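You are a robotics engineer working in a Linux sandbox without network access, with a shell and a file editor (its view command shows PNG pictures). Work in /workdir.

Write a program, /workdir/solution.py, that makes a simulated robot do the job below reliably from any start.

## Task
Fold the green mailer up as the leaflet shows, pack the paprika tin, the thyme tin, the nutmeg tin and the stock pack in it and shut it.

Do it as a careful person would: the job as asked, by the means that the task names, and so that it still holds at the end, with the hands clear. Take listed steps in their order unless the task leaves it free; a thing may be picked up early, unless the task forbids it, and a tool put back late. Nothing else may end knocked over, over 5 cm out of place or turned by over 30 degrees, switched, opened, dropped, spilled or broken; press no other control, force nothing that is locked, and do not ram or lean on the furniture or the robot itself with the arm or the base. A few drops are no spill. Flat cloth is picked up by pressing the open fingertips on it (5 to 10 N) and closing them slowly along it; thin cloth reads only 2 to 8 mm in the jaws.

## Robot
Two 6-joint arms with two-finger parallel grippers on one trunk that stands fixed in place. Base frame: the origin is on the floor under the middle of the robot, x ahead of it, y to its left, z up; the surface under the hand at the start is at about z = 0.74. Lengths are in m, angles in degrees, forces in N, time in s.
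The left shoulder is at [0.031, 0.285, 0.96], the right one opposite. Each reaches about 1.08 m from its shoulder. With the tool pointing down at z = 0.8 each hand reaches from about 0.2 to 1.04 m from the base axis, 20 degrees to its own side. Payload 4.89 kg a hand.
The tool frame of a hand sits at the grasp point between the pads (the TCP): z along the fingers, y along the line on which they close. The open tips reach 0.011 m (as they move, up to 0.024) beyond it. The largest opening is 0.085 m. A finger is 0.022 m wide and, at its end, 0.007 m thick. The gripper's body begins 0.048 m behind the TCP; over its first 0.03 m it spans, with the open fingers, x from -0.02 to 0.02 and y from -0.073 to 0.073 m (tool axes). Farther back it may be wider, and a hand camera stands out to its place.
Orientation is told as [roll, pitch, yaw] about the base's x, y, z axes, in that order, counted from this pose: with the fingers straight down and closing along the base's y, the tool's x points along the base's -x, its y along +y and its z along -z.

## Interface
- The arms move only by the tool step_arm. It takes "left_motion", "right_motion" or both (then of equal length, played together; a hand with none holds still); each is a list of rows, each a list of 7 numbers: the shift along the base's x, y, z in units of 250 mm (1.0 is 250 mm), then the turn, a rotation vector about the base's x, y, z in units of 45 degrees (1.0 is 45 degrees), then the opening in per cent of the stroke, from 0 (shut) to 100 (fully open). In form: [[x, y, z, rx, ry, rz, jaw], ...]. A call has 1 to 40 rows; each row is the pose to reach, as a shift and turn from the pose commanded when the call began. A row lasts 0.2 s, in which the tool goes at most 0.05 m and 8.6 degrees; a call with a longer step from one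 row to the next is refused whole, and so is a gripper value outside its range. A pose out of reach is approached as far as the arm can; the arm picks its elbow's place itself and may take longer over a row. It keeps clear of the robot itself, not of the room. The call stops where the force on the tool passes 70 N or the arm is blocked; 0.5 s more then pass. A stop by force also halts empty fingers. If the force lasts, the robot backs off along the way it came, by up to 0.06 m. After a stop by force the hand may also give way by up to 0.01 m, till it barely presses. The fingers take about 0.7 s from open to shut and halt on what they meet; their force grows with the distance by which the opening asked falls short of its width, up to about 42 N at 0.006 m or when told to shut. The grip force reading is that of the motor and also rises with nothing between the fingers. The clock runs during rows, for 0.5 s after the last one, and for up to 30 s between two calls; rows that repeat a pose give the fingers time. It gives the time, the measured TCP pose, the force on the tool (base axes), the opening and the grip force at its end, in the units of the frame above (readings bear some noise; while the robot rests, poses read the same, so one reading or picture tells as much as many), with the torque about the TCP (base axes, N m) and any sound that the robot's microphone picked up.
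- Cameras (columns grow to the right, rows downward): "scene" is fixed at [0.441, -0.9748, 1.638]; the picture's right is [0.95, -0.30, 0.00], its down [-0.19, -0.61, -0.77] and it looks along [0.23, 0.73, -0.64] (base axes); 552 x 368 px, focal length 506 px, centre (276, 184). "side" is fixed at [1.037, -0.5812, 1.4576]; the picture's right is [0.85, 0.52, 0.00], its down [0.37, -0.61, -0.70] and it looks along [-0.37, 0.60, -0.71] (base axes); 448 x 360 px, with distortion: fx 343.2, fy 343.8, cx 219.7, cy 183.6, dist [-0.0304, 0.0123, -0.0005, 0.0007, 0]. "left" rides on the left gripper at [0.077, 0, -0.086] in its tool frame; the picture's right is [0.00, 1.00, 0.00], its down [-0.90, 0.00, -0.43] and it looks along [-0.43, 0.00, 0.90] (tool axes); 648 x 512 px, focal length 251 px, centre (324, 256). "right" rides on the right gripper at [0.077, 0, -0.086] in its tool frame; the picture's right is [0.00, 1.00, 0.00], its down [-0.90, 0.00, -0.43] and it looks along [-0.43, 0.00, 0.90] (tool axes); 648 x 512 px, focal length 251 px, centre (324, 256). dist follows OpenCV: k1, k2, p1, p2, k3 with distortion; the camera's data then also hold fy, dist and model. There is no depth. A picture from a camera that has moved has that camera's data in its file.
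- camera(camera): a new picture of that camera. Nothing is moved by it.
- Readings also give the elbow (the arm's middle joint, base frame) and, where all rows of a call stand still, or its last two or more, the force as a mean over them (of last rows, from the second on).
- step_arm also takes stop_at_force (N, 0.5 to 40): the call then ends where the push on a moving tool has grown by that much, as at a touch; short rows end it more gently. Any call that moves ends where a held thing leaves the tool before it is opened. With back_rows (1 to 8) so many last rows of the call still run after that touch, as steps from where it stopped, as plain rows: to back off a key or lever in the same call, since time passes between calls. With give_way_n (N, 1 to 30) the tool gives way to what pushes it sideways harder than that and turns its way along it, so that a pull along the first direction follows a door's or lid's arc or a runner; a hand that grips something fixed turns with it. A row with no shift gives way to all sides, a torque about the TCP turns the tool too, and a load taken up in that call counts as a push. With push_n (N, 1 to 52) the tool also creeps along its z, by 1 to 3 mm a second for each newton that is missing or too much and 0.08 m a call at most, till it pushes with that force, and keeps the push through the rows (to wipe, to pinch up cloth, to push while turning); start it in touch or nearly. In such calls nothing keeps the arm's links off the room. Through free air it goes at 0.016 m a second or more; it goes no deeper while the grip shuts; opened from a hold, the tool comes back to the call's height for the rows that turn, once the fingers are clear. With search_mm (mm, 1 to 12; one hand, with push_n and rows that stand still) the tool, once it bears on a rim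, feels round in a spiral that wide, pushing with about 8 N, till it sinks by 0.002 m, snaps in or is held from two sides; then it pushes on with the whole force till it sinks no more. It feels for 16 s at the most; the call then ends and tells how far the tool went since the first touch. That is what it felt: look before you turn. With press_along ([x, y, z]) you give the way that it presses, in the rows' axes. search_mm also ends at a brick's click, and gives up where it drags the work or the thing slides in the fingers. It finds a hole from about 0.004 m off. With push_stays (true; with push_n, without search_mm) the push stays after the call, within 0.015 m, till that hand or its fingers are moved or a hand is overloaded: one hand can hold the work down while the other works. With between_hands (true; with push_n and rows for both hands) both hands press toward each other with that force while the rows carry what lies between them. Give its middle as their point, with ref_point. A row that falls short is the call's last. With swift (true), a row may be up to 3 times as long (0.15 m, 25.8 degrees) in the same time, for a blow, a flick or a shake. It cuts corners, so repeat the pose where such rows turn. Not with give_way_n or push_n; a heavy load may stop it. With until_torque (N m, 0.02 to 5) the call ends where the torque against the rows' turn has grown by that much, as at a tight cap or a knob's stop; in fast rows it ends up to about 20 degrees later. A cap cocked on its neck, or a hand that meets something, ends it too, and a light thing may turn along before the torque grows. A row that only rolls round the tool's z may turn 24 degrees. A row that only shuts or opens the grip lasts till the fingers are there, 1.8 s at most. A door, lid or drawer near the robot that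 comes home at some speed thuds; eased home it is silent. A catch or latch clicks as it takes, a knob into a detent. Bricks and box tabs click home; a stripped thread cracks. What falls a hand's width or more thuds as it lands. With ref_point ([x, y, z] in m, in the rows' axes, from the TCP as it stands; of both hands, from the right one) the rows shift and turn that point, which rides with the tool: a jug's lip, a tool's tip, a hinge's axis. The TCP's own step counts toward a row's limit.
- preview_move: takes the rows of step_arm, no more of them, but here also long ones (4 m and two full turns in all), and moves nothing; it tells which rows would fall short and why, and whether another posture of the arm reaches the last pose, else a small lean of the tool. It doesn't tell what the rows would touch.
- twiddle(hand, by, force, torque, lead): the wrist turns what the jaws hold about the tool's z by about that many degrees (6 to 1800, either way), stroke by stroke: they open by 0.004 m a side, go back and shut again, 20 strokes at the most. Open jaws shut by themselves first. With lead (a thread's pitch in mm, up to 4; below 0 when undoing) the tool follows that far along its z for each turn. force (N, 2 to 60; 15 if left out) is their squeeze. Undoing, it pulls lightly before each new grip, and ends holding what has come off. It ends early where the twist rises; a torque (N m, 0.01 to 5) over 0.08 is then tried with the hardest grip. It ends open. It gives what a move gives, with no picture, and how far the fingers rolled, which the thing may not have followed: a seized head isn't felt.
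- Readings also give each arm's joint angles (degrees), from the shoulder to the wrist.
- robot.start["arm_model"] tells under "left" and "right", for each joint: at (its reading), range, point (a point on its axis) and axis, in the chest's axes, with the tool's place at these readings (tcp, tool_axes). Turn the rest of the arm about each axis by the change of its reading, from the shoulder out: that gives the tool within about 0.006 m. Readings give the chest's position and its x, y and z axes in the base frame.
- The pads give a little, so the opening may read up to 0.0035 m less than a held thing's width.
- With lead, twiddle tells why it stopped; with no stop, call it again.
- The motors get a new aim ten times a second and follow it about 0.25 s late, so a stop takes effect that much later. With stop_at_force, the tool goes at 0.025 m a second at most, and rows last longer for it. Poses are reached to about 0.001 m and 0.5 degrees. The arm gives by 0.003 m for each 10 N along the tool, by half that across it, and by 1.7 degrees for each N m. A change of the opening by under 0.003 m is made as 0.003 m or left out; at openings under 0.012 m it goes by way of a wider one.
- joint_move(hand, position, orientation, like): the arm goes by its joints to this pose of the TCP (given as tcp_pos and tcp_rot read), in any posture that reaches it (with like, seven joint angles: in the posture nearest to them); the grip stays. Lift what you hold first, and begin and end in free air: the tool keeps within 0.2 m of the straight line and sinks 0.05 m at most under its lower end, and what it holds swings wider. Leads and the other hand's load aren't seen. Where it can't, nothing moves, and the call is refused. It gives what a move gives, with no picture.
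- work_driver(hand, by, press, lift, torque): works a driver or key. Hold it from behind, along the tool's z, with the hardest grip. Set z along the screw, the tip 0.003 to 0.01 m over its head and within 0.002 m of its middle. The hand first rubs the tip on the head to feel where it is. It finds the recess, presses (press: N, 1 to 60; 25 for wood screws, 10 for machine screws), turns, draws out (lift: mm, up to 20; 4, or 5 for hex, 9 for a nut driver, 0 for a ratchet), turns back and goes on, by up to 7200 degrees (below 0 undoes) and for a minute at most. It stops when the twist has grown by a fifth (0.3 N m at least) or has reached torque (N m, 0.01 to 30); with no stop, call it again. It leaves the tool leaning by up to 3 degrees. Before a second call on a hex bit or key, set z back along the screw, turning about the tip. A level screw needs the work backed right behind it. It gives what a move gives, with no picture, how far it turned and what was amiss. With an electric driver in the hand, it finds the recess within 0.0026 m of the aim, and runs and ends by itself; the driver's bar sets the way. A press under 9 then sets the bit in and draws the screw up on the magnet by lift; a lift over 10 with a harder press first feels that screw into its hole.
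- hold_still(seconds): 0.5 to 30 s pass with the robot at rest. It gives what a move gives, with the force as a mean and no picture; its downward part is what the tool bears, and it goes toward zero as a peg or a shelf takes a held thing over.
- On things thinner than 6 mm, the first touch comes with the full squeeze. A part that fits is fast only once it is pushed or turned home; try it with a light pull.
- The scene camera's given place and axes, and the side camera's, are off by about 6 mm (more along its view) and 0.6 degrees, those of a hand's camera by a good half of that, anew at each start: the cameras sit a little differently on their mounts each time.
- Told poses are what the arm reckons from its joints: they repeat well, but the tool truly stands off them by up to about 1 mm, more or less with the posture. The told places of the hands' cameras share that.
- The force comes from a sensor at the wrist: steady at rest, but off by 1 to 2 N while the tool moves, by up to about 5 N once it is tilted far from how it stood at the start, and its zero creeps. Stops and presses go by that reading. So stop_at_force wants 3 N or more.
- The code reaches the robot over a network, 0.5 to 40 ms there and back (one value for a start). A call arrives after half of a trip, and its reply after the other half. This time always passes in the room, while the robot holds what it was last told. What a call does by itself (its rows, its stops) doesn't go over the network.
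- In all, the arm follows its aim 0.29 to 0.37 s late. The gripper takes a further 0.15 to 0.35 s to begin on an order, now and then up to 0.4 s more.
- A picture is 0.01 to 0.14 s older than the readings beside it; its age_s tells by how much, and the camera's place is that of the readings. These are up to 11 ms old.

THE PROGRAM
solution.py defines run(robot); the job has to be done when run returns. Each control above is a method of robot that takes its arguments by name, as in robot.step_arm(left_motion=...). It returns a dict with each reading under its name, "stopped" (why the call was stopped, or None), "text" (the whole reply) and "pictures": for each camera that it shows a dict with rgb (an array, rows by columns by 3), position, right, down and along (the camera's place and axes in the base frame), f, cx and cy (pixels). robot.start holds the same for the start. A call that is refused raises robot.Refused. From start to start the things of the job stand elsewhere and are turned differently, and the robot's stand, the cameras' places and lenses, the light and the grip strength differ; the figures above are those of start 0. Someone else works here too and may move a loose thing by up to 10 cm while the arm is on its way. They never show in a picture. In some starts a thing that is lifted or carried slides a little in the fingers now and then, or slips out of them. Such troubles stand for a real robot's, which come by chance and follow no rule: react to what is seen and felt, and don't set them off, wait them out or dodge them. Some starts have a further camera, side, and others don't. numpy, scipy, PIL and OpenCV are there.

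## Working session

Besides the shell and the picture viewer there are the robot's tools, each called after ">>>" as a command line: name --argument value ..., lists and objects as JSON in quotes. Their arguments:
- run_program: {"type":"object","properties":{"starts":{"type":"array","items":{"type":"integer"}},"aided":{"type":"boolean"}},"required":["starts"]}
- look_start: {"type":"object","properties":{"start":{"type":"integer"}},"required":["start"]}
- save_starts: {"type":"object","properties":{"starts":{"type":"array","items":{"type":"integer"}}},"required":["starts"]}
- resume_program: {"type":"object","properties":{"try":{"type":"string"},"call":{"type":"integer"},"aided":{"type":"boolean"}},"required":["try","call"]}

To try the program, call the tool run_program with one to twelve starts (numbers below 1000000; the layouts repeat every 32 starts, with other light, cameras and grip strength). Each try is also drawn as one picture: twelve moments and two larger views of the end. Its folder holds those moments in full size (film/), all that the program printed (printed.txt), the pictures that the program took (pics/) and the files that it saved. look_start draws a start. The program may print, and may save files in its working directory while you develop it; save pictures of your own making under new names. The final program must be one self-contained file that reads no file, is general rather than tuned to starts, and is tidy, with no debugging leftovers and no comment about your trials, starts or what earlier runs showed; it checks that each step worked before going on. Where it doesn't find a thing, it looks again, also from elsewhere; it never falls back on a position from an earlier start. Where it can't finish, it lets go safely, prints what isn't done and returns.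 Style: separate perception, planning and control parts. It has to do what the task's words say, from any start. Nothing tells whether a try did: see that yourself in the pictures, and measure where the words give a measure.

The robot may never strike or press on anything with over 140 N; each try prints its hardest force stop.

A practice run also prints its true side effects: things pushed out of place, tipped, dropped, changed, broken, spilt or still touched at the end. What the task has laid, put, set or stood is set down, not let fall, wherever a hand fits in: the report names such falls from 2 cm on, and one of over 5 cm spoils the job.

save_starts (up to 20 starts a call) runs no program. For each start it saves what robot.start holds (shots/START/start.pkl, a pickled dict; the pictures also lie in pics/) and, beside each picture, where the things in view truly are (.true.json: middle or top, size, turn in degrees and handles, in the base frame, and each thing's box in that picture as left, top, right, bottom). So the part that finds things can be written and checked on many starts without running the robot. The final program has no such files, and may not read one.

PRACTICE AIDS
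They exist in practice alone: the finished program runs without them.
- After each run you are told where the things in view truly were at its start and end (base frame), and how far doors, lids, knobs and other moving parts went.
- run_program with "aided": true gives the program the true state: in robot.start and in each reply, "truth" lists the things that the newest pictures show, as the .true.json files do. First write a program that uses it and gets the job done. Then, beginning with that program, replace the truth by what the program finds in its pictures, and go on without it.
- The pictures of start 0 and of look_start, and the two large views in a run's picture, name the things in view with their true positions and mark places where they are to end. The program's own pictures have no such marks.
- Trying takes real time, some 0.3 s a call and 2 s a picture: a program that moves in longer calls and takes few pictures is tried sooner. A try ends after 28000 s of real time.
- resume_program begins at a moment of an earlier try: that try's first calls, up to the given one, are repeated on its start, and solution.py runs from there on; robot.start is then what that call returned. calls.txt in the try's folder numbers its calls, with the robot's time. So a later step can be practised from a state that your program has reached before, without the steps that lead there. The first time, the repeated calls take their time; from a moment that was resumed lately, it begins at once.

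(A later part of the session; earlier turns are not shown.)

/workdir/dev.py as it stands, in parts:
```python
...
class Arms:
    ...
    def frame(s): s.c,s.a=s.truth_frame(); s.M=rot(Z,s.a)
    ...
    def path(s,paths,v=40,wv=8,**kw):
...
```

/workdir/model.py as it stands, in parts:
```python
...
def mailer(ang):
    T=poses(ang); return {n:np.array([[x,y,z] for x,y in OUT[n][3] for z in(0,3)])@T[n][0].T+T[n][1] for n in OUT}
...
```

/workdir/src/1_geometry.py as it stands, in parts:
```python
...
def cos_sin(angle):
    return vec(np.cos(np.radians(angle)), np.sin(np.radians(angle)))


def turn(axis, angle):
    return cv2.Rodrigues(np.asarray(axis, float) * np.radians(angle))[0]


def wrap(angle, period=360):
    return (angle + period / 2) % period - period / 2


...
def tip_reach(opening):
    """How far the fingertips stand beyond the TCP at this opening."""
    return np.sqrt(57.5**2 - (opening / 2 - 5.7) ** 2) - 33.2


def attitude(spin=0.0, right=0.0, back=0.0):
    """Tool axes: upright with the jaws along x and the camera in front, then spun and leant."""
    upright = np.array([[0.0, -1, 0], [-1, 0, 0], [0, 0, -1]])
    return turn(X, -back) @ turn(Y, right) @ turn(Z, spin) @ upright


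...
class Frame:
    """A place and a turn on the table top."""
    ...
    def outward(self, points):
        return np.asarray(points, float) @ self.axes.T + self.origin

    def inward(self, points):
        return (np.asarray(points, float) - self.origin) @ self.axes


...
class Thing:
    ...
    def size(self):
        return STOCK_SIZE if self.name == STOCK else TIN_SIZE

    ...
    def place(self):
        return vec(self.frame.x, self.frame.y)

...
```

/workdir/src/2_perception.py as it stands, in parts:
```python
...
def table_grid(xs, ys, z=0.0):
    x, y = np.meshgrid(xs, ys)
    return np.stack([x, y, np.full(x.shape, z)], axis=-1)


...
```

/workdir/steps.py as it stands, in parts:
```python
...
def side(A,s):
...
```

```bash
cd /workdir && for r in 035 036 037 038 039; do echo == $r; sed -n '/^def run/,$p' runs/${r}_start30/solution.py | cut -c1-220; grep -A3 "^def floor_hold" runs/${r}_start30/solution.py; done; cut -c1-170 runs/037_start30/log.txt; cut -c1-250 runs/038_start30/log.txt; head -5 runs/041_start30/calls.txt; cat runs/041_start30/printed.txt | tail; grep -h "left the tool" runs/*/calls.txt | head -2; nproc
```

```text
== 035
def run(robot):
    A=Arms(robot); h='right'
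    A.go('left',A.P((-190,-90,75),ori(0,-20,0),0))
    A.unpress(h); A.go(h,A.P((75,-8,90),ori(0),85),A.P((100,0,90),ori(0),40),A.P((100,0,25),ori(0),40)); A.jaw(h,0)
    d=555+38-A.c[0]; A.go(h,(A.p[h]+V(d,0,1),None,None),v=15); A.press(h,15); A.show('moved','left side')
    side(A,-1); roll(A,-1); seat(A,-1)
    A.go('left',A.P((-200,0,150),ori(0,-20,0),85)); A.loose.add(h); A.jaw(h,40); A.unpress('right',70); A.go('right',A.P((200,0,150),ori(0,20,0),85)); A.show('end','left right side')
    print('wall',time.time()-A.t0)
== 036
def run(robot):
    A=Arms(robot); h='right'
    roll(A,-1); seat(A,-1)
    A.go('left',A.P((-200,0,150),ori(0,-20,0),85)); A.loose.add(h); A.jaw(h,40); A.unpress('right',70); A.go('right',A.P((200,0,150),ori(0,20,0),85)); A.show('end','left right side')
    print('wall',time.time()-A.t0)
== 037
def run(robot):
    A=Arms(robot); h='right'
    roll2(A,-1); seat(A,-1)
    A.go('left',A.P((-200,0,150),ori(0,-20,0),85)); A.loose.add(h); A.jaw(h,40); A.unpress('right',70); A.go('right',A.P((200,0,150),ori(0,20,0),85)); A.show('end','left right side')
    print('wall',time.time()-A.t0)
== 038
def run(robot):
    A=Arms(robot); A.cam('scene')
    carry(A,(660,0))
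    for c in ('left','right','scene'): A.cam(c)
    print(A.T.keys())
    pack(A,'paprika tin',(-30,24),20,-56); pack(A,'nutmeg tin',(30,-16),3,56); pack(A,'stock pack',(20,32),20); pack(A,'thyme tin',(-14,-16),3)
    A.show('end','left right side')
    print('wall',time.time()-A.t0)
== 039
def run(robot):
    A=Arms(robot); A.cam('scene')
    top_hold(A,-1); tuck(A); wing(A,1)
    A.show('end','left right side')
    print('wall',time.time()-A.t0)
#1 ready t290 l(-192,0,44) F(-2,-0,-4) w48 r(100,1,20) F(-0,-2,16) w9 | M(0,0) 0.0 BW=88 FW=88 LIW=2 LOW=50 LWT=53 RFE=90 RIW=100 ROW=90 RWT=81
#2 in 138 t292 l(-149,-0,48) F(-3,-1,-4) w56 r(100,1,20) F(-1,2,15) w9 | M(0,0) -0.0 LBE=90 LFE=90
#3 in 106 t293 l(-121,0,52) F(-3,-0,-4) w66 r(100,0,20) F(0,-1,17) w9 | M(0,0) 0.2 LOW=67 LWT=60
#4 in 74 t294 l(-94,0,51) F(-3,-0,-3) w66 r(100,0,20) F(-0,-5,19) w9 | M(-0,-1) 0.2 LOW=85 LWT=65
#5 in 54 t296 l(-81,0,44) F(-2,-1,-2) w66 r(100,0,19) F(0,-3,17) w9 | M(0,0) 0.2 LIW=5 LOW=90 LWT=82
#6 pinch 50 t297 l(-78,0,32) F(1,-1,-1) w59 r(100,0,19) F(-1,-1,16) w9 | M(0,0) 0.2 LIW=11 LWT=99
#7 pinch 57 t298 l(-81,0,25) F(0,-0,1) w47 r(100,0,19) F(2,-1,14) w9 | M(0,0) 0.2 LIW=30
#8 pinch 66 t300 l(-88,0,22) F(2,-1,1) w44 r(100,0,19) F(1,0,17) w9 | M(0,0) 0.2 LIW=44
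#9 pinch 74 t301 l(-94,0,19) F(2,-0,1) w40 r(100,1,19) F(-0,-2,16) w9 | M(-1,0) 0.2 LIW=54
#10 pinch 79 t302 l(-96,0,18) F(4,0,0) w36 r(99,1,19) F(-2,4,11) w9 | M(-1,-1) 0.2 LIW=59
   (left the tool)
#12 roll 82 t306 l(-97,-0,17) F(-3,-1,0) w26 r(100,0,19) F(1,0,13) w9 | M(0,0) 0.2 LIW=102 LWT=71
#13 roll 85 t307 l(-97,-0,18) F(-2,-0,-1) w20 r(101,0,19) F(2,1,14) w9 | M(0,0) 0.2 
#14 roll 89 t308 l(-98,1,19) F(-5,-0,-1) w12 r(101,0,19) F(3,1,15) w9 | M(1,-0) -0.0 LIW=107 LWT=69
#15 roll 93 t310 l(-99,-0,20) F(-1,-0,-2) w10 r(101,0,19) F(3,-2,17) w9 | M(1,-0) 0.2 LIW=110
#16 roll 95 t312 l(-100,0,19) F(2,-1,-4) w11 r(99,1,18) F(-1,-3,20) w9 | M(-1,0) -0.0 LIW=112
#17 shut t313 l(-100,0,21) F(-1,-1,-3) w9 r(100,0,18) F(0,2,9) w9 | M(-1,0) -0.0 tilt1 LIW=108 LWT=73
#18 open t314 l(-99,1,22) F(0,-1,-1) w35 r(100,1,18) F(-2,3,8) w9 | M(0,0) 0.2 LIW=103 LWT=76
#20 up t316 l(-100,0,92) F(-0,-1,-1) w35 r(100,1,18) F(0,-3,15) w9 | M(0,0) -0.0 RBE=90
   >> heard: click, click ['heard']
#22 seat t319 l(-99,1,62) F(-0,-0,-1) w0 r(100,0,18) F(-1,-2,16) w9 | M(-0,-1) 0.2 LIW=94 LWT=85
#23 up t320 l(-99,-0,100) F(0,-1,-2) w0 r(100,0,18) F(0,0,15) w9 | M(-0,-1) 0.2 
#30 end t327 l(-199,0,149) F(-1,-0,-3) w85 r(201,0,150) F(-0,-0,-2) w85 | M(0,0) -0.0 
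wall 82.31703782081604
#3 pinched t332 l(-100,-6,34) F(-1,-0,-1) w10 r(99,-6,32) F(1,0,-0) w10 | M(0,0) 0.0 LBE=90 LFE=90 LIW=95 LOW=90 LWT=85 RFE=90 RIW=100 ROW=90 RWT=80
#4 moved t334 l(-101,-5,34) F(-0,-1,-1) w10 r(100,-5,33) F(-1,-1,-0) w10 | M(0,0) -0.0 
#6 carried t337 l(-231,-21,131) F(0,-1,-1) w85 r(230,-21,130) F(-1,-1,-1) w85 | M(0,0) 0.0 
dict_keys(['green mailer', 'paprika tin', 'inside', 'thyme tin', 'nutmeg tin', 'stock pack', 'left lid wing', 'right lid wing', 'left wall top', 'right wall top', 'left outer wall', 'right outer wall', 'left inner wall', 'right inner wall', 'left bac
#12 grip paprika tin t343 l(-375,30,8) F(-0,-1,-1) w47 r(230,-20,130) F(-1,-0,-1) w85 | M(0,0) 0.0 BW=89 FW=89 RBE=90
17.1
#13 over t347 l(-31,23,21) F(-0,-0,-2) w47 r(230,-20,130) F(-0,1,-1) w85 | M(0,0) 0.0 
#14 down t348 l(-31,23,11) F(0,-1,2) w47 r(230,-20,130) F(-0,0,-0) w85 | M(0,0) 0.0 
#16 let go t351 l(-31,23,88) F(-0,-1,-2) w54 r(230,-20,130) F(-0,-0,-0) w85 | M(0,0) 0.0 
#21 packed t357 l(-231,-22,131) F(1,0,-2) w85 r(230,-20,130) F(-1,0,-0) w85 | M(-2,-0) 0.0 
{'paprika tin': array([-58.,  25.,  13.]), 'thyme tin': array([-312.,  221.,   10.]), 'nutmeg tin': array([347., 240.,  10.]), 'stock pack': array([396., -19.,   9.])}
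#24 grip nutmeg tin t363 l(-230,-21,131) F(0,0,-1) w85 r(347,240,7) F(-0,-0,1) w48 | M(-2,-0) 0.0 
20.2
#25 over t368 l(-230,-21,131) F(0,-1,-1) w85 r(29,-16,20) F(-1,-0,-0) w48 | M(-2,-0) 0.0 
#26 down t370 l(-230,-21,131) F(1,-1,-1) w85 r(29,-17,10) F(-1,-1,-0) w48 | M(-2,-0) 0.0 
#28 let go t372 l(-230,-21,131) F(0,-0,-1) w85 r(30,-16,86) F(-1,0,-1) w54 | M(-2,-0) 0.0 
#33 packed t380 l(-230,-21,131) F(-1,0,-2) w85 r(230,-20,130) F(-1,1,-0) w85 | M(-1,-0) 0.2 
{'paprika tin': array([-58.,  25.,  13.]), 'thyme tin': array([-312.,  221.,   10.]), 'nutmeg tin': array([ 58., -16.,  13.]), 'stock pack': array([396., -19.,   9.])}
#36 grip stock pack t386 l(-230,-21,131) F(0,0,-2) w85 r(396,-18,7) F(-2,0,2) w63 | M(-1,-0) 0.2 
12.5
#37 over t390 l(-230,-21,131) F(0,0,-2) w85 r(20,33,20) F(-0,-1,-1) w63 | M(-1,-0) 0.2 
#38 down t392 l(-230,-21,131) F(0,0,-2) w85 r(20,33,9) F(-0,-0,0) w63 | M(-1,1) 0.2 
#40 let go t394 l(-230,-21,131) F(0,0,-2) w85 r(20,31,88) F(-0,-2,-1) w71 | M(-1,1) 0.0 
#42 packed t396 l(-230,-21,131) F(0,1,-1) w85 r(229,-20,131) F(-1,0,0) w85 | M(-1,1) 0.2 
{'paprika tin': array([-58.,  26.,  13.]), 'thyme tin': array([-312.,  221.,   10.]), 'nutmeg tin': array([ 58., -16.,  13.]), 'stock pack': array([20., 33., 12.])}
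#45 grip thyme tin t402 l(-313,220,8) F(-0,1,-2) w48 r(229,-20,131) F(-1,-0,-0) w85 | M(-1,1) 0.0 
20.8
#46 over t406 l(-15,-17,21) F(-0,-0,-1) w48 r(229,-20,131) F(-1,-0,-0) w85 | M(-1,1) 0.2 
#47 down t408 l(-14,-17,11) F(0,-0,2) w48 r(229,-20,131) F(-0,-0,-0) w85 | M(-1,1) 0.2 
#49 let go t410 l(-14,-17,87) F(1,1,-2) w54 r(229,-20,131) F(-1,0,-0) w85 | M(-1,1) 0.2 
#51 packed t412 l(-231,-21,131) F(0,-1,-1) w85 r(229,-20,131) F(-1,-0,-0) w85 | M(-1,1) 0.2 
{'paprika tin': array([-58.,  26.,  13.]), 'thyme tin': array([-14., -16.,  13.]), 'nutmeg tin': array([ 58., -16.,  13.]), 'stock pack': array([20., 33., 12.])}
#54 end t412 l(-231,-21,131) F(0,-1,-1) w85 r(229,-20,131) F(-1,-0,-0) w85 | M(-1,1) 0.2 
wall 91.22533822059631
1 2.9 s step_arm
2 4.1 s step_arm
3 5.4 s step_arm
4 8.0 s step_arm
5 9.1 s step_arm
2
```

```bash
cd /workdir && cut -c1-170 runs/035_start30/log.txt; cut -c1-170 runs/039_start30/log.txt; cat pv_fit.py | head -40; ls runs/039_start30/pics
```

```text
   (left the tool)
#9 moved t262 l(-190,-89,75) F(-1,-0,-2) w0 r(98,-32,24) F(1,-4,19) w9 | M(-2,-32) -0.0 BW=88 FW=88 LFE=90? RBE=90 RFE=90 RIW=100 ROW=90 RWT=80
#10 under t266 l(-179,-54,-26) F(-0,-1,-3) w0 r(100,1,23) F(-1,4,11) w9 | M(0,1) -0.2 
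#12 20 t268 l(-179,-55,9) F(-1,-2,-4) w0 r(100,1,23) F(-0,3,13) w10 | M(0,2) -0.8 tilt1 LOW=13
#14 50 t269 l(-163,-55,46) F(-1,-1,-5) w0 r(100,1,23) F(1,-2,19) w10 | M(0,3) -1.0 tilt1 LOW=42 LWT=2
#16 80 t271 l(-127,-55,71) F(-2,-2,-4) w0 r(101,1,23) F(-0,3,12) w10 | M(1,2) -0.6 tilt1 LOW=76
#18 down t274 l(-178,-54,16) F(-1,-1,-2) w0 r(101,2,22) F(-1,3,11) w10 | M(1,2) -0.2 LOW=37
#20 behind t277 l(-190,0,42) F(-3,-1,-4) w0 r(101,2,22) F(-0,-5,15) w9 | M(1,1) 0.0 
#22 upright t279 l(-106,1,78) F(-3,-0,-4) w0 r(102,1,22) F(-0,3,10) w9 | M(1,1) 0.0 tilt1 LBE=89 LOW=88
#24 over t281 l(-94,0,78) F(-6,-1,-2) w0 r(102,1,21) F(3,-4,20) w9 | M(2,1) -0.2 LIW=10 LOW=90 LWT=19
#26 over t282 l(-82,0,69) F(-5,-0,0) w0 r(102,1,21) F(4,-3,17) w9 | M(3,1) -0.2 LIW=8 LWT=63
#28 over t284 l(-76,1,59) F(-2,-0,1) w0 r(102,1,21) F(2,1,12) w9 | M(2,1) -0.2 LWT=97
#31 released t288 l(-190,0,43) F(-2,-1,-3) w0 r(101,1,20) F(1,-1,13) w9 | M(1,1) -0.1 LIW=2 LOW=50 LWT=53
#32 ready t290 l(-191,-0,44) F(-2,-0,-4) w48 r(101,1,20) F(-0,-2,14) w9 | M(1,1) 0.0 
#33 in 138 t292 l(-149,1,47) F(-2,-1,-4) w52 r(101,1,20) F(1,-2,12) w9 | M(1,1) -0.2 
#34 in 108 t294 l(-122,1,50) F(-3,-1,-3) w61 r(101,1,20) F(1,-5,19) w9 | M(1,1) -0.2 LOW=67 LWT=61
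#35 in 82 t296 l(-98,0,49) F(-3,-0,-3) w58 r(101,1,20) F(-0,2,11) w9 | M(1,1) 0.0 LOW=82 LWT=70
#36 pinch 0 t298 l(-87,1,44) F(-3,-0,-2) w53 r(101,1,19) F(1,2,12) w9 | M(1,1) -0.2 LIW=5 LOW=90 LWT=81
#37 pinch 20 t299 l(-87,0,38) F(-1,0,-1) w47 r(101,1,19) F(-1,2,11) w9 | M(1,1) 0.0 LIW=7 LWT=98
#38 pinch 40 t300 l(-88,0,33) F(-0,-2,2) w39 r(101,1,19) F(0,-2,18) w9 | M(1,1) -0.2 LIW=24 LWT=100
#39 pinch 55 t301 l(-90,0,28) F(2,-2,1) w32 r(101,1,19) F(-1,-0,16) w9 | M(1,1) -0.2 LIW=42
#40 pinch 70 t303 l(-94,0,25) F(2,-1,1) w23 r(100,1,18) F(-2,3,13) w9 | M(1,1) 0.0 LIW=59
#41 pinch 82 t304 l(-95,0,26) F(6,-2,5) w21 r(100,1,18) F(-0,-1,14) w9 | M(0,0) 0.0 LIW=62 LWT=98
#42 shut t305 l(-96,0,26) F(9,-5,12) w20 r(99,1,18) F(-3,1,16) w9 | M(-1,0) 0.0 
#43 open t307 l(-96,0,27) F(1,-1,-1) w36 r(100,1,18) F(-4,2,12) w9 | M(-1,1) 0.0 LIW=56 LOW=89 LWT=94
#45 up t308 l(-101,-0,92) F(0,-0,-1) w36 r(100,1,18) F(-1,-3,15) w9 | M(0,0) 0.2 LFE=89 LIW=34 LOW=52? LWT=58
   stopped: stopped in row 6 (left hand): the force on the tool passed its limit at 70 N (the readings are from after the stop); the commanded pose is now the mea
#47 seat t312 l(-100,1,60) F(1,-1,2) w0 r(102,1,18) F(-1,1,-1) w9 | M(1,1) -0.1 LIW=43 LWT=84
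   (left the tool)
#49 up t314 l(-99,-1,100) F(-1,-1,-2) w0 r(102,1,18) F(-0,0,-1) w9 | M(2,1) -0.1 LIW=34 LWT=58
#56 end t320 l(-200,0,150) F(-0,-0,-2) w85 r(200,-0,150) F(-1,1,-2) w85 | M(1,1) -0.2 LOW=41
wall 158.47833728790283
#4 held t417 l(-97,-25,63) F(-1,-3,10) w0 r(230,-22,131) F(-1,-0,0) w85 | M(0,0) 0.0 BW=89 FW=89 LBE=90 LFE=90 LIW=94 LOW=90 LWT=85 RFE=90? RIW=100? ROW=90? RWT=79?
#5 at tuck t422 l(-97,-25,62) F(-0,-8,30) w0 r(60,60,204) F(2,-1,-8) w50 | M(0,0) 0.1 LIW=90 LWT=90
#6 pinched t424 l(-97,-25,62) F(-1,-7,30) w0 r(59,60,204) F(2,0,-8) w3 | M(0,0) -0.2 
#7 tuck 30 t426 l(-97,-25,62) F(-0,-7,29) w0 r(60,44,200) F(1,-3,-3) w3 | M(0,0) -0.2 TF=29
#8 tuck 60 t428 l(-97,-25,62) F(2,-7,29) w0 r(59,34,189) F(2,-3,-6) w3 | M(0,0) -0.2 LIW=89 TF=59
#9 tuck 90 t430 l(-97,-25,62) F(2,-7,29) w0 r(59,29,174) F(2,-2,-5) w3 | M(0,0) -0.2 LWT=92 L=2 TF=89
#10 tuck 105 t431 l(-97,-24,62) F(1,-6,29) w0 r(59,31,167) F(3,-2,-5) w3 | M(0,1) 0.1 TF=104
#12 back t438 l(-97,-24,62) F(2,-6,29) w0 r(59,33,188) F(3,-1,-6) w3 | M(0,1) 0.1 TF=62
#15 free t442 l(-98,-24,62) F(1,-4,29) w0 r(170,33,189) F(1,-1,-8) w30 | M(0,1) 0.1 
#16 behind t446 l(-98,-24,62) F(1,-4,29) w0 r(126,105,110) F(2,-1,-7) w50 | M(0,1) 0.1 RBE=90
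#17 wing 30 t448 l(-98,-24,62) F(-0,-4,30) w0 r(125,72,110) F(2,1,-7) w50 | M(0,0) 0.0 RLW=21
#18 wing 60 t449 l(-98,-24,62) F(-3,-5,29) w0 r(117,57,110) F(3,2,-7) w50 | M(0,0) -0.2 tilt1 RLW=43
#19 wing 90 t450 l(-98,-24,62) F(-2,-5,29) w0 r(98,47,110) F(4,1,-6) w50 | M(-1,0) -0.4 tilt1 RLW=82
#20 wing 120 t452 l(-98,-24,62) F(-1,-4,29) w0 r(78,50,110) F(4,0,-6) w50 | M(-1,0) -0.5 tilt1 RLW=120
#21 pinch 36 t454 l(-98,-24,62) F(-1,-4,29) w0 r(67,43,110) F(4,-1,-6) w36 | M(-1,1) -0.2 RLW=131
#22 pinch 26 t455 l(-98,-24,62) F(-1,-4,29) w0 r(61,48,110) F(3,-1,-6) w24 | M(-1,1) -0.2 L=0 RLW=147
#23 pinch 19 t457 l(-98,-24,62) F(-1,-4,29) w0 r(58,52,110) F(3,-2,-5) w19 | M(-1,1) -0.2 RLW=155
#24 dwell t462 l(-98,-24,62) F(-1,-4,29) w0 r(58,52,110) F(2,-1,-5) w19 | M(-1,1) -0.2 
#26 free t465 l(-98,-24,62) F(-1,-4,29) w0 r(190,50,110) F(1,-1,-6) w50 | M(-1,1) -0.2 RLW=89
#29 end t465 l(-98,-24,62) F(-1,-4,29) w0 r(190,50,110) F(1,-1,-6) w50 | M(-1,1) -0.2 
wall 112.93076014518738
from model import *
import re,collections
out,p0,R0=pickle.load(open('runs/034_start4/pv.pkl','rb'))
print(collections.Counter(re.sub(r'[-\d.]+','#',o[-1].split(';')[0]) for o in out))
D=[]
for pt,sp,lx,ly,P,t in out:
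    q=None
    for k in (.33,.66,1):
        q,e=ik('right',p0+(P[0]-p0)*k,Rot.from_rotvec(Rot.from_matrix(P[1]@R0.T).as_rotvec()*k).as_matrix()@R0,q)
    D.append((q,e,'every row' in t,t,pt,lx,ly,fk('right',q)[2]))
pickle.dump(D,open('pv_q.pkl','wb'))
im=np.full((700,1400,3),255,'u1')
for q,e,ok,t,pt,lx,ly,pts in D:
    c=(0,160,0) if ok else (0,0,255) if 'body' in t else (255,0,0)
    cv2.circle(im,(int(350+q[0]*3.5),int(350-q[1]*4)),3,c,-1)
    cv2.circle(im,(int(750+(q[3]-90)*7),int(350-q[1]*4)),3,c,-1)
for v in range(-90,91,30): cv2.putText(im,str(v),(int(350+v*3.5),690),0,.4,(0,0,0)); cv2.putText(im,str(v),(0,int(350-v*4)),0,.4,(0,0,0))
for v in range(90,181,15): cv2.putText(im,str(v),(int(750+(v-90)*7),690),0,.4,(0,0,0))
cv2.imwrite('pics/m.png',im)
319_side.json
319_side.png
320_scene.json
320_scene.png
334_left.json
334_left.png
335_side.json
335_side.png
347_right.json
347_right.png
348_left.json
348_left.png
349_right.json
349_right.png
350_side.json
350_side.png
```

```bash
cd /workdir && cat > src/3_planning.py <<'E'


# ======================================================================================
# Planning
# ======================================================================================

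BALL = 5.5  # Shut fingertips are nearly a ball, whose middle lies so far up the fingers.


@dataclass(frozen=True)
class Pose:
    """A hand's TCP, its tool axes and the opening of its jaws."""

    point: np.ndarray
    axes: np.ndarray
    opening: float

    def on(self, frame):
        return Pose(frame.outward(self.point), frame.axes @ self.axes, self.opening)

    def shifted(self, x=0.0, y=0.0, z=0.0):
        return replace(self, point=self.point + (x, y, z))

    def withdrawn(self, distance):
        return replace(self, point=self.point - distance * self.axes[:, 2])

    def opened(self, opening):
        return replace(self, opening=min(max(opening, 0.0), OPEN))


@dataclass(frozen=True)
class Stroke:
    """Poses passed in one go, at so many mm and degrees a row; it may end at a force or with a pause."""

    poses: list
    step: float = 40.0
    swing: float = 8.0
    dwell: float = 0.0
    stop: float = None


@dataclass(frozen=True)
class Hold:
    """A hand that comes straight down from a height and keeps the mailer pressed on the table."""

    side: int
    touch: Pose
    height: float
    force: float = 35.0


def tip(point, axes, opening=0.0, inset=0.0):
    """The pose that brings the fingertips' middle, or a point so far up the fingers, to this point."""
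    return Pose(vec(*point) - (tip_reach(opening) - inset) * axes[:, 2], axes, opening)


def ball(point, axes):
    return tip(point, axes, inset=BALL)


def rows_along(aims, paths, step, swing):
    """The rows that take one or both hands from their aims through their paths, in step with each other."""
    rows, last = [], {side: aims[side] for side in paths}
    for index in range(max(map(len, paths.values()))):
        goals = {side: path[min(index, len(path) - 1)] for side, path in paths.items()}
        shifts = {side: goals[side].point - last[side].point for side in paths}
        turns = {side: Rotation.from_matrix(goals[side].axes @ last[side].axes.T).as_rotvec() for side in paths}
        count = int(np.ceil(max(1, *(np.linalg.norm(shift) / step for shift in shifts.values()),
                                *(np.degrees(np.linalg.norm(angle)) / swing for angle in turns.values()))))
        rows += [{side: Pose(last[side].point + share * shifts[side],
                             Rotation.from_rotvec(share * turns[side]).as_matrix() @ last[side].axes,
                             goals[side].opening) for side in paths} for share in np.arange(1, count + 1) / count]
        last = goals
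    return rows


# ---- Places to look from --------------------------------------------------------------

def table_lookout(side, number):
    """Poses high over the table, in the table frame; the spins also show how the camera is mounted."""
    x, y, z, spin, lean = [(270, 730, 250, 90, -20), (190, 690, 250, -40, 0), (220, 580, 260, 0, 0),
                           (250, 790, 250, 30, -5)][number]
    return tip((side * x, y, z), attitude(side * spin, side * lean), OPEN)


def mailer_lookout(side, number=0):
    """Poses beside the mailer, in its frame, from which each step starts and at which it ends."""
    x, y, z, lean, back = [(215, -20, 150, 35, -8), (235, 10, 200, 25, 0), (190, -45, 190, 25, -10)][number]
    return tip((side * x, y, z), attitude(0, side * lean, back), OPEN)


# ---- Sliding the blank ----------------------------------------------------------------

@dataclass(frozen=True)
class Berth:
    """How the mailer is to lie at the table's edge, and where the two hands press to slide it there."""

    overhang: float
    pivot: np.ndarray
    radius: float
    slack: float

    def goal(self, edge):
        return Frame(*edge.outward((0, self.overhang, 0))[:2], edge.yaw)

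    def reached(self, frame, edge):
        ends = self.goal(edge).inward(frame.outward([(side * self.radius, 0, 0) for side in SIDES]))
        return np.abs(ends[:, 1]).max() < self.slack and abs(ends[:, 0].mean()) < 15 and ends[1, 0] > 0

    def pull(self, frame, edge):
        """The frames through which one pull takes the mailer; it is turned only near its goal."""
        start, end = frame.outward(self.pivot), self.goal(edge).outward(self.pivot)
        limit = 56 if np.linalg.norm(end - start) < 60 else 6
        angle = np.clip(wrap(edge.yaw - frame.yaw), -limit, limit)
        shares = np.linspace(0, 1, 7)
        return [Frame(*(start + share * (end - start) - turn(Z, yaw) @ self.pivot)[:2], yaw)
                for share, yaw in zip(shares, frame.yaw + shares * angle)]

    def pressing_poses(self, side, frames):
        middle = (frames[0].yaw + frames[-1].yaw) / 2
        return [tip(frame.outward(self.pivot) + (*side * self.radius * cos_sin(frame.yaw - middle), CARD),
                    attitude(frame.yaw - middle), 24) for frame in frames]

    def sweep(self, frame, edge):
        """All the frames through which the mailer will pass."""
        frames = [frame]
        while not self.reached(frames[-1], edge):
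            frames += self.pull(frames[-1], edge)[1:]
        return frames


FRONT_WALL_OVER_EDGE = Berth(80, vec(0, 40, 0), 105, 4.5)
SIDE_FLAPS_OVER_EDGE = Berth(34, vec(0, 15, 0), 170, 4.0)


# ---- Holding it down ------------------------------------------------------------------

def floor_hold(side):
    return Hold(side, tip((side * 40, -12, CARD), attitude(side * 90, side * 22)), 95)


def rim_hold(side):
    return Hold(side, ball((side * 102.5, -25, 66.5), attitude(0, side * 40)), 40, 30)


LID_HOLD = Hold(LEFT, tip((-25, -10, CARD), attitude(0, 0, -25), OPEN), 40, 25)
FLAP_HOLD = Hold(LEFT, tip((-150, -25, CARD), attitude(-90, -35), 45), 90)
FRONT_WALL_HOLD = Hold(LEFT, tip((-35, 12, CARD), attitude(0, 0, -8), OPEN), 95)


# ---- Back wall and front wall ---------------------------------------------------------

def behind_back_wall(fold, radius, x, axes):
    c, s = cos_sin(fold)
    return ball((x, 59 + radius * c + 13 * s, 1.5 + radius * s - 13 * c), axes)


def behind_lid(fold, x=66):
    axes = attitude(np.interp(fold, [15, 90], [-90, 0]), np.interp(fold, [15, 90], [70, 50]),
                    np.interp(fold, [15, 100], [0, 5]))
    return behind_back_wall(fold, np.interp(fold, [15, 60], [205, 196]), x, axes)


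def seesaw():
    """The left hand tips the blank over the table's edge, and the right one slips under the lid's end."""
    def presser(z, y=-108):
        return tip((-40, y, z), attitude(-90))

    def lifter(x, z):
        return ball((x, 266, z), attitude(-90, 70))

    approach = {LEFT: [presser(70), presser(14)],
                RIGHT: [tip((190, 150, 100), attitude(-45, 45)), lifter(120, 42)]}
    return approach, [(LEFT, Stroke([presser(-5)], step=4)),
                      (RIGHT, Stroke([lifter(108, 27), lifter(66, 27)], step=15)),
                      (LEFT, Stroke([presser(8)], step=3)),
                      (LEFT, Stroke([presser(45, -95)]))]


def lid_lift():
    """From under the lid's end, the right hand swings lid and back wall up, and lets them sink back."""
    return [Stroke([behind_lid(fold) for fold in (15, 22, 30, 45, 60, 75, 90, 100, 110)], step=30),
            Stroke([behind_lid(fold) for fold in (90, 70, 55, 42, 34)] + [behind_lid(34, 200)]),
            Stroke([tip((220, 120, 140), attitude(-30, 50))])]


def back_wall_fold(rest, top):
    """The right hand leans the lid forward, runs down to the back wall and creases that hard."""
    def on_wall(fold, right=30, back=10):
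        return behind_back_wall(fold, 47, -20, attitude(0, right, back))

    start = min(rest, 85) - 10
    return [Stroke([tip((230, 120, 160), attitude(-20, 50)), behind_lid(start, 200)]),
            Stroke([behind_lid(fold) for fold in np.linspace(start, 122, 7)]),
            Stroke([behind_back_wall(122, 190, 55, attitude(0, 40, 10)),
                    behind_back_wall(121, 100, 30, attitude(0, 35, 10)), on_wall(118, back=15)], step=30),
            Stroke([on_wall(fold) for fold in np.linspace(130, top, 4)], step=8, dwell=6),
            Stroke([on_wall(fold, 35, back) for fold, back in ((130, 10), (115, 15), (100, 22), (76, 30))], step=20),
            Stroke([tip((120, 110, 90), attitude(0, 40, 15)), tip((230, 80, 120), attitude(0, 35))])]


def front_wall_fold(rest, top):
    """The right hand gets under the overhanging front wall, and folds it far over."""
    axes = attitude(0, 12, -30)

    def on_wall(fold):
        c, s = cos_sin(fold)
        offset = np.interp(fold, [20, 60, 100, 150], [13, 12.5, 12.5, 7])
        return ball((62, -59 - 48 * c - offset * s, 1.5 + 48 * s - offset * c), axes)

    start = max(20, rest - 15)
    approach = [Stroke([tip((110, -150, 80), axes)])]
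    if rest < 30:
        approach += [Stroke([tip((62, -150, -22), axes), tip((62, -128, -22), axes)]),
                     Stroke([tip((62, -114, -20), axes), tip((62, -109, -6), axes)], step=6)]
    else:
        approach += [Stroke([on_wall(start).shifted(y=-40)])]
    return approach + [Stroke([on_wall(fold) for fold in np.linspace(start, 120, 10)], step=12),
                       Stroke([on_wall(fold) for fold in np.linspace(128, top, 4)], step=10, dwell=6),
                       Stroke([on_wall(fold) for fold in range(135, 60, -15)], step=20),
                       Stroke([tip((120, -120, 100), axes)])]


def wall_nudge(end):
    """The right hand pushes a sagging front (-1) or back (+1) wall upright again."""
    axes = attitude(0, 45, 25) if end > 0 else attitude(0, 25, -10)

    def at(x, y):
        return tip((x, end * y, 45), axes, inset=3).shifted(*(-end * 11 * -axes[:, 0]))

    return [Stroke([tip((190, end * 95, 70), axes), at(150, 90), at(78, 85)]),
            Stroke([at(78, 58)], step=8, dwell=1),
            Stroke([at(78, 85), at(170, 90)], step=25)]


# ---- Ears and side walls --------------------------------------------------------------

def ear_fold(side, end, top):
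    """One hand sweeps the front (-1) or back (+1) ear of its side far in over the floor."""
    def on_ear(fold):
        c, s = cos_sin(fold)
        x, y = vec(100, -61) + 40 * vec(c, s) + (1.5 + 7 * abs(s) + 11 * abs(c)) * vec(s, -c)
        if end > 0:
            axes = attitude(0, side * np.interp(fold, [70, 120], [50, 15]), np.interp(fold, [25, 60], [0, -22]))
        else:
            axes = attitude(0, side * np.interp(fold, [30, 120], [35, 15]))
        return tip((side * x, -end * y, 20), axes, inset=4)

    axes = attitude(0, side * (50 if end > 0 else 35))
    way = [(195, 20, 55), (195, 98, 35), (150, 98, 20)]
    return [Stroke([tip((side * x, end * y, z), axes) for x, y, z in way]),
            Stroke([on_ear(fold) for fold in range(-20, 101, 20)], step=25),
            Stroke([on_ear(fold) for fold in np.linspace(100, top, 5)[1:]], step=15, dwell=5),
            Stroke([on_ear(fold) for fold in (135, 115, 95, 75, 60)] + [on_ear(60).shifted(side * 35, 0, 15)])]


def flap_lift(side):
    """From under its overhanging front edge, one hand raises a side flap."""
    axes = attitude(0, side * 10, -35)

    def under(fold):
        c, s = cos_sin(fold)
        offset = np.interp(fold, [0, 45, 80], [14, 16, 11])
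        return ball((side * (103.3 + 76 * c + offset * s), -57, 1.5 + 76 * s - offset * c), axes)

    return [Stroke([tip((side * 180, -100, 60), axes), ball((side * 180, -95, -22), axes),
                    ball((side * 180, -57, -22), axes)], step=30),
            Stroke([under(fold) for fold in (0, 10, 20)], step=8),
            Stroke([under(fold) for fold in (35, 50, 65, 80)], step=14, dwell=1),
            Stroke([under(fold) for fold in (60, 40, 25)], step=25),
            Stroke([tip((side * 240, -70, 35), attitude(0, side * 20, -15))])]


def wall_top_crease(side):
    """One hand stands the raised flap up and bends it over close to the wall's top, so that this crease goes first."""
    def at(x, z, lean):
        return ball((side * x, 0, z), attitude(0, side * lean))

    def behind(fold, radius):
        c, s = cos_sin(fold)
        return at(103.3 + radius * c + 8 * s, 1.5 + radius * s - 8 * c, 62)

    def over(fold, radius, lean):
        c, s = cos_sin(fold)
        return at(103.3 - radius * s + 8 * c, 59.6 + radius * c + 8 * s, lean)

    bend = [(20, 21, 57), (40, 21, 50), (60, 21, 42), (80, 21, 35), (95, 23, 30), (105, 23, 28)]
    return [Stroke([at(245, 45, 62), at(195, 45, 62)]),
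            Stroke([behind(*place) for place in ((42, 76), (55, 77), (68, 78), (80, 79), (90, 79))], step=16),
            Stroke([over(*place) for place in bend], step=6, dwell=2),
            Stroke([at(88, 80, 35), at(115, 84, 48), at(150, 72, 58), at(195, 45, 65)], step=25)]


def wall_roll(side):
    """The jaws take the bent flap between them and pinch its inner wall down against the outer one."""
    def jaws(outer, inner):
        x, z = vec(*inner) - outer
        middle = (vec(*inner) + outer) / 2
        return tip((side * middle[0], 0, middle[1]), attitude(0, side * np.degrees(np.arctan2(z, -x))), np.hypot(x, z))

    def leaning(inner, lean, short=0.0):
        c, s = cos_sin(lean)
        gap = (105 - inner[0] + max(0, -s) * 37.5) / c
        return jaws(inner + gap * vec(c, -s), inner).opened(gap - short)

    gather = [((160, 22), (138, 74)), ((135, 23), (106, 82)), ((113, 24), (74, 78)), ((105.5, 24), (54, 62))]
    fold = [((50, 42), 20), ((57, 27), 5), ((66, 18), -7), ((74, 14), -13), ((79, 14), -13)]
    roll = [((82, 15), -10), ((85, 17), -6), ((89, 19), -2), ((93, 20), 2), ((95, 21), 5)]
    shut = jaws((105, 21), (95, 21))
    return ([Stroke([jaws((200, 22), (181, 66))] * 4)]
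            + [Stroke([jaws(*place)], step=10) for place in gather]
            + [Stroke([leaning(*place)] * 2, step=10) for place in fold]
            + [Stroke([leaning(*place, short=4)] * 2, step=10, swing=2) for place in roll]
            + [Stroke([shut.opened(0)] * 3), Stroke([shut.opened(35)] * 3), Stroke([shut.opened(35).shifted(z=70)])])


def wall_seat(side, y, force):
    """One hand presses on the wall's top, to click its tabs into their slots."""
    def at(z):
        return tip((side * 99, y, z), attitude(0, side * 10))

    return [Stroke([at(92), at(80), at(78), at(68)]), Stroke([at(52)], step=3, stop=force), Stroke([at(95)])]


def wall_pinch(side, z, opening):
    return tip((side * 100, -5, z), attitude(), 10).opened(opening)


# ---- The things to pack ---------------------------------------------------------------

WORK_WIDTH = 335.0  # The hands need the table clear so far to either side of the mailer.
GRIP_HEIGHT = 7.5
CARRY_HEIGHT = 26.0


@dataclass(frozen=True)
class Grasp:
    """A way to take a thing: the jaws' turn, the hand's lean about their line, and the width between them."""

    spin: float
    tilt: float
    width: float

    def at(self, place, lift=0.0):
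        axes = turn(Z, self.spin) @ attitude(0, 0, -self.tilt)
        return tip((*place, GRIP_HEIGHT + lift), axes, self.width).opened(self.width - 4)

    def hover(self, place):
        return self.at(place).withdrawn(95).opened(OPEN)


@dataclass(frozen=True)
class Slot:
    """Where a thing is set down in the mailer, and the x to which it is then pushed, out of the hand's way."""

    place: tuple
    tilt: float
    pushed_to: float = None


TIN_SLOTS = [Slot((-28, 24), 20, -57), Slot((28, -16), 10, 55), Slot((-14, -16), 10)]
STOCK_SLOT = Slot((21, 32), 20)


def gap_to(thing, points):
    """The least distance, on the table, from these points to a thing."""
    local = thing.frame.inward([(*point[:2], 0) for point in points])[:, :2]
    if thing.name == STOCK:
        return np.linalg.norm(np.maximum(np.abs(local) - thing.size[:2] / 2, 0), axis=1).min()
    return np.linalg.norm(local, axis=1).min() - thing.size[0] / 2


def finger_room(place, spin, width, others):
    """The room that the fingers have beside their neighbours when they stand round this place."""
    spots = [(side * (width / 2 + out), across, 0) for side in SIDES for out in (0, 25) for across in (-11, 0, 11)]
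    return min([gap_to(other, Frame(*place, spin).outward(spots)) for other in others], default=np.inf)


def grasps(thing, others, tilts, any_way):
    """The ways to take a thing, the best first. For packing, the stock pack is taken by its ends."""
    if thing.name == STOCK:
        ways = [(wrap(thing.frame.yaw, 180), thing.size[0])]
        ways += [(wrap(thing.frame.yaw + 90, 180), thing.size[1])] * any_way
    else:
        ways = [(spin, thing.size[0]) for spin in (0, 30, -30, 60, -60, 90)]
    ways.sort(key=lambda way: abs(way[0]) / 30 - min(finger_room(thing.place, *way, others), 8))
    return [Grasp(spin, tilt, width) for spin, width in ways for tilt in tilts]


def gap_to_sweep(places, frames):
    """For each place, about its distance from the flat blank as that passes through these frames."""
    local = np.array([frame.inward(np.c_[places, np.zeros(len(places))])[:, :2] for frame in frames])
    return np.min([(local @ normals.T - offsets).max(axis=-1).min(axis=0) for normals, offsets in BOUNDS], axis=0)


def in_the_way(thing, frames, edge):
    x, y, _ = edge.inward(thing.frame.origin)
    return abs(x) < WORK_WIDTH or thing.frame.y > 890 or y < 25 or gap_to_sweep([thing.place], frames)[0] < 50


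def parking_place(thing, others, frames, edge):
    """A free place near a thing, at the side of the table, out of the way of the blank and the hands."""
    xs = np.sign(thing.frame.x) * np.arange(WORK_WIDTH + 25, 446, 15)
    places = edge.outward(table_grid(xs, np.arange(50, min(350, 860 - edge.y), 15)).reshape(-1, 3))[:, :2]
    room = np.min([gap_to_sweep(places, frames) - 60]
                  + [np.linalg.norm(places - other.place, axis=1) - 85 for other in others], axis=0)
    merit = np.minimum(room, 0) + 0.3 * np.minimum(room, 25) - 0.03 * np.linalg.norm(places - thing.place, axis=1)
    return places[merit.argmax()]


def tin_push(tin, slot):
    """Shut fingers slide a tin that stands in the mailer on to its side."""
    way = np.sign(slot.pushed_to)
    axes, y = attitude(0, 0, -slot.tilt), slot.place[1]
    start, end = tin[0] - way * 44, slot.pushed_to - way * 34
    return [Stroke([tip((start, y, z), axes) for z in (88, 84, 80, 32)]),
            Stroke([tip((start, y, 11), axes)], step=5, stop=8),
            Stroke([tip((end, y, 11), axes)], step=8),
            Stroke([tip((end - way * 6, y, z), axes) for z in (14, 90)])]


# ---- The lid --------------------------------------------------------------------------

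def tuck_fold(rest, top):
    """The right hand pinches the upright lid's tuck flap from the side and turns it forward."""
    def at(fold, opening=0.0, x=58):
        c, s = cos_sin(fold)
        return tip((x, 60 - 30 * s, 174 + 30 * c), attitude(fold - 90, 90), opening)

    back = 0.6 * top
    return [Stroke([tip((230, 20, 170), attitude(-45, 45), 50), at(rest, 50, 170), at(rest, 50)]),
            Stroke([at(rest)] * 4),
            Stroke([at(fold) for fold in np.linspace(rest, top, 9)[1:]], swing=5, dwell=4),
            Stroke([at(fold) for fold in np.linspace(top, back, 4)[1:]], swing=5),
            Stroke([at(back, 30)] * 3 + [at(back, 30, 170), tip((220, 30, 170), attitude(-side_spin(RIGHT), 60), 50)])]


def side_spin(side):
    return side * 60


def wing_fold(side, gap):
    """Open jaws sweep a wing forward and round, and pinch it toward the lid till they are this far apart."""
    axes = attitude(-side * 90, side * 70)

    def at(x, front, opening=50.0):
        return tip((side * x, front + opening / 2, 110), axes, opening)

    def on_wing(fold):
        c, s = cos_sin(fold)
        return at(92 + 38 * c + 1.5 * s + np.interp(fold, [0, 60], [-6, 2]),
                  59 - 38 * s + 1.5 * c + np.interp(fold, [0, 60, 100, 130], [7, 5, 1, 0]))

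    return [Stroke([tip((side * 220, 60, 150), attitude(-side * 70, side * 60), 50), at(200, 80), at(124, 80)]),
            Stroke([on_wing(fold) for fold in range(0, 121, 15)], step=8),
            Stroke([at(66, 25, 36)] * 3, step=8),
            Stroke([at(60, 35, 26)] * 3, step=8),
            Stroke([at(58, 61 - gap, gap)] * 3, step=8, dwell=5),
            Stroke([at(60, 28, 40)] * 2 + [at(75, 25), at(110, 25), at(200, 25)], step=20)]


def lid_close(side):
    """Open jaws bow the lid and funnel its tuck in behind the front wall; then they push the lid down.

    Gives the strokes up to the tuck's entry, and those after it. Angles are the lid's over the level.
    """
    hinge = vec(59, 59.5)

    def jaws(front, back):
        y, z = back - front
        return tip((0, *(front + back) / 2), attitude(side * 90, 0, -np.degrees(np.arctan2(z, y))),
                   min(OPEN, np.hypot(y, z)))

    def back_finger(point, lean=0.0):
        return jaws(point + OPEN * cos_sin(180 - lean), point)

    def on_lid(angle, along):
        return hinge + along * cos_sin(180 - angle) + 1.5 * cos_sin(90 - angle)

    def on_tuck(angle, fold, along):
        return hinge + 114.5 * cos_sin(180 - angle) + along * cos_sin(180 - angle + fold) + 1.5 * cos_sin(90 - angle + fold)

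    def presser(z):
        return tip((0, -45, z), attitude(side * 90))

    funnel = [(45, 88, 45, 42), (45, 86, 60, 42), (44, 82, 75, 41), (42, 78, 90, 38), (39, 74, 103, 34),
              (34, 68, 112, 30), (28, 62, 113, 28), (22, 60, 110, 24), (16, 60, 104, 16)]
    entry = [Stroke([tip((side * 170, 30, 235), attitude(0, side * 20), OPEN),
                     tip((side * 100, 30, 245), attitude(side * 60), OPEN),
                     back_finger(vec(74, 240)), back_finger(vec(74, 152))]),
             Stroke([back_finger(on_lid(angle, 90), np.interp(angle, [45, 80], [22, 0]))
                     for angle in (90, 80, 72, 66, 60, 52, 45)], step=8)]
    entry += [Stroke([jaws(on_tuck(angle, fold, down), on_lid(angle, along))] * 2, step=8, swing=5)
              for angle, along, fold, down in funnel]
    home = [Stroke([back_finger(on_lid(15, 60))] * 3),
            Stroke([back_finger(on_lid(6, 60))], step=3, stop=15),
            Stroke([back_finger(on_lid(6, 60)).shifted(z=45)])]
    return entry, home + lid_press(presser)


def lid_press(presser):
    return [Stroke([presser(110)] * 3 + [presser(95)]), Stroke([presser(60)], step=3, stop=20, dwell=1),
            Stroke([presser(120)])]
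E
```

```text
(no output)
```

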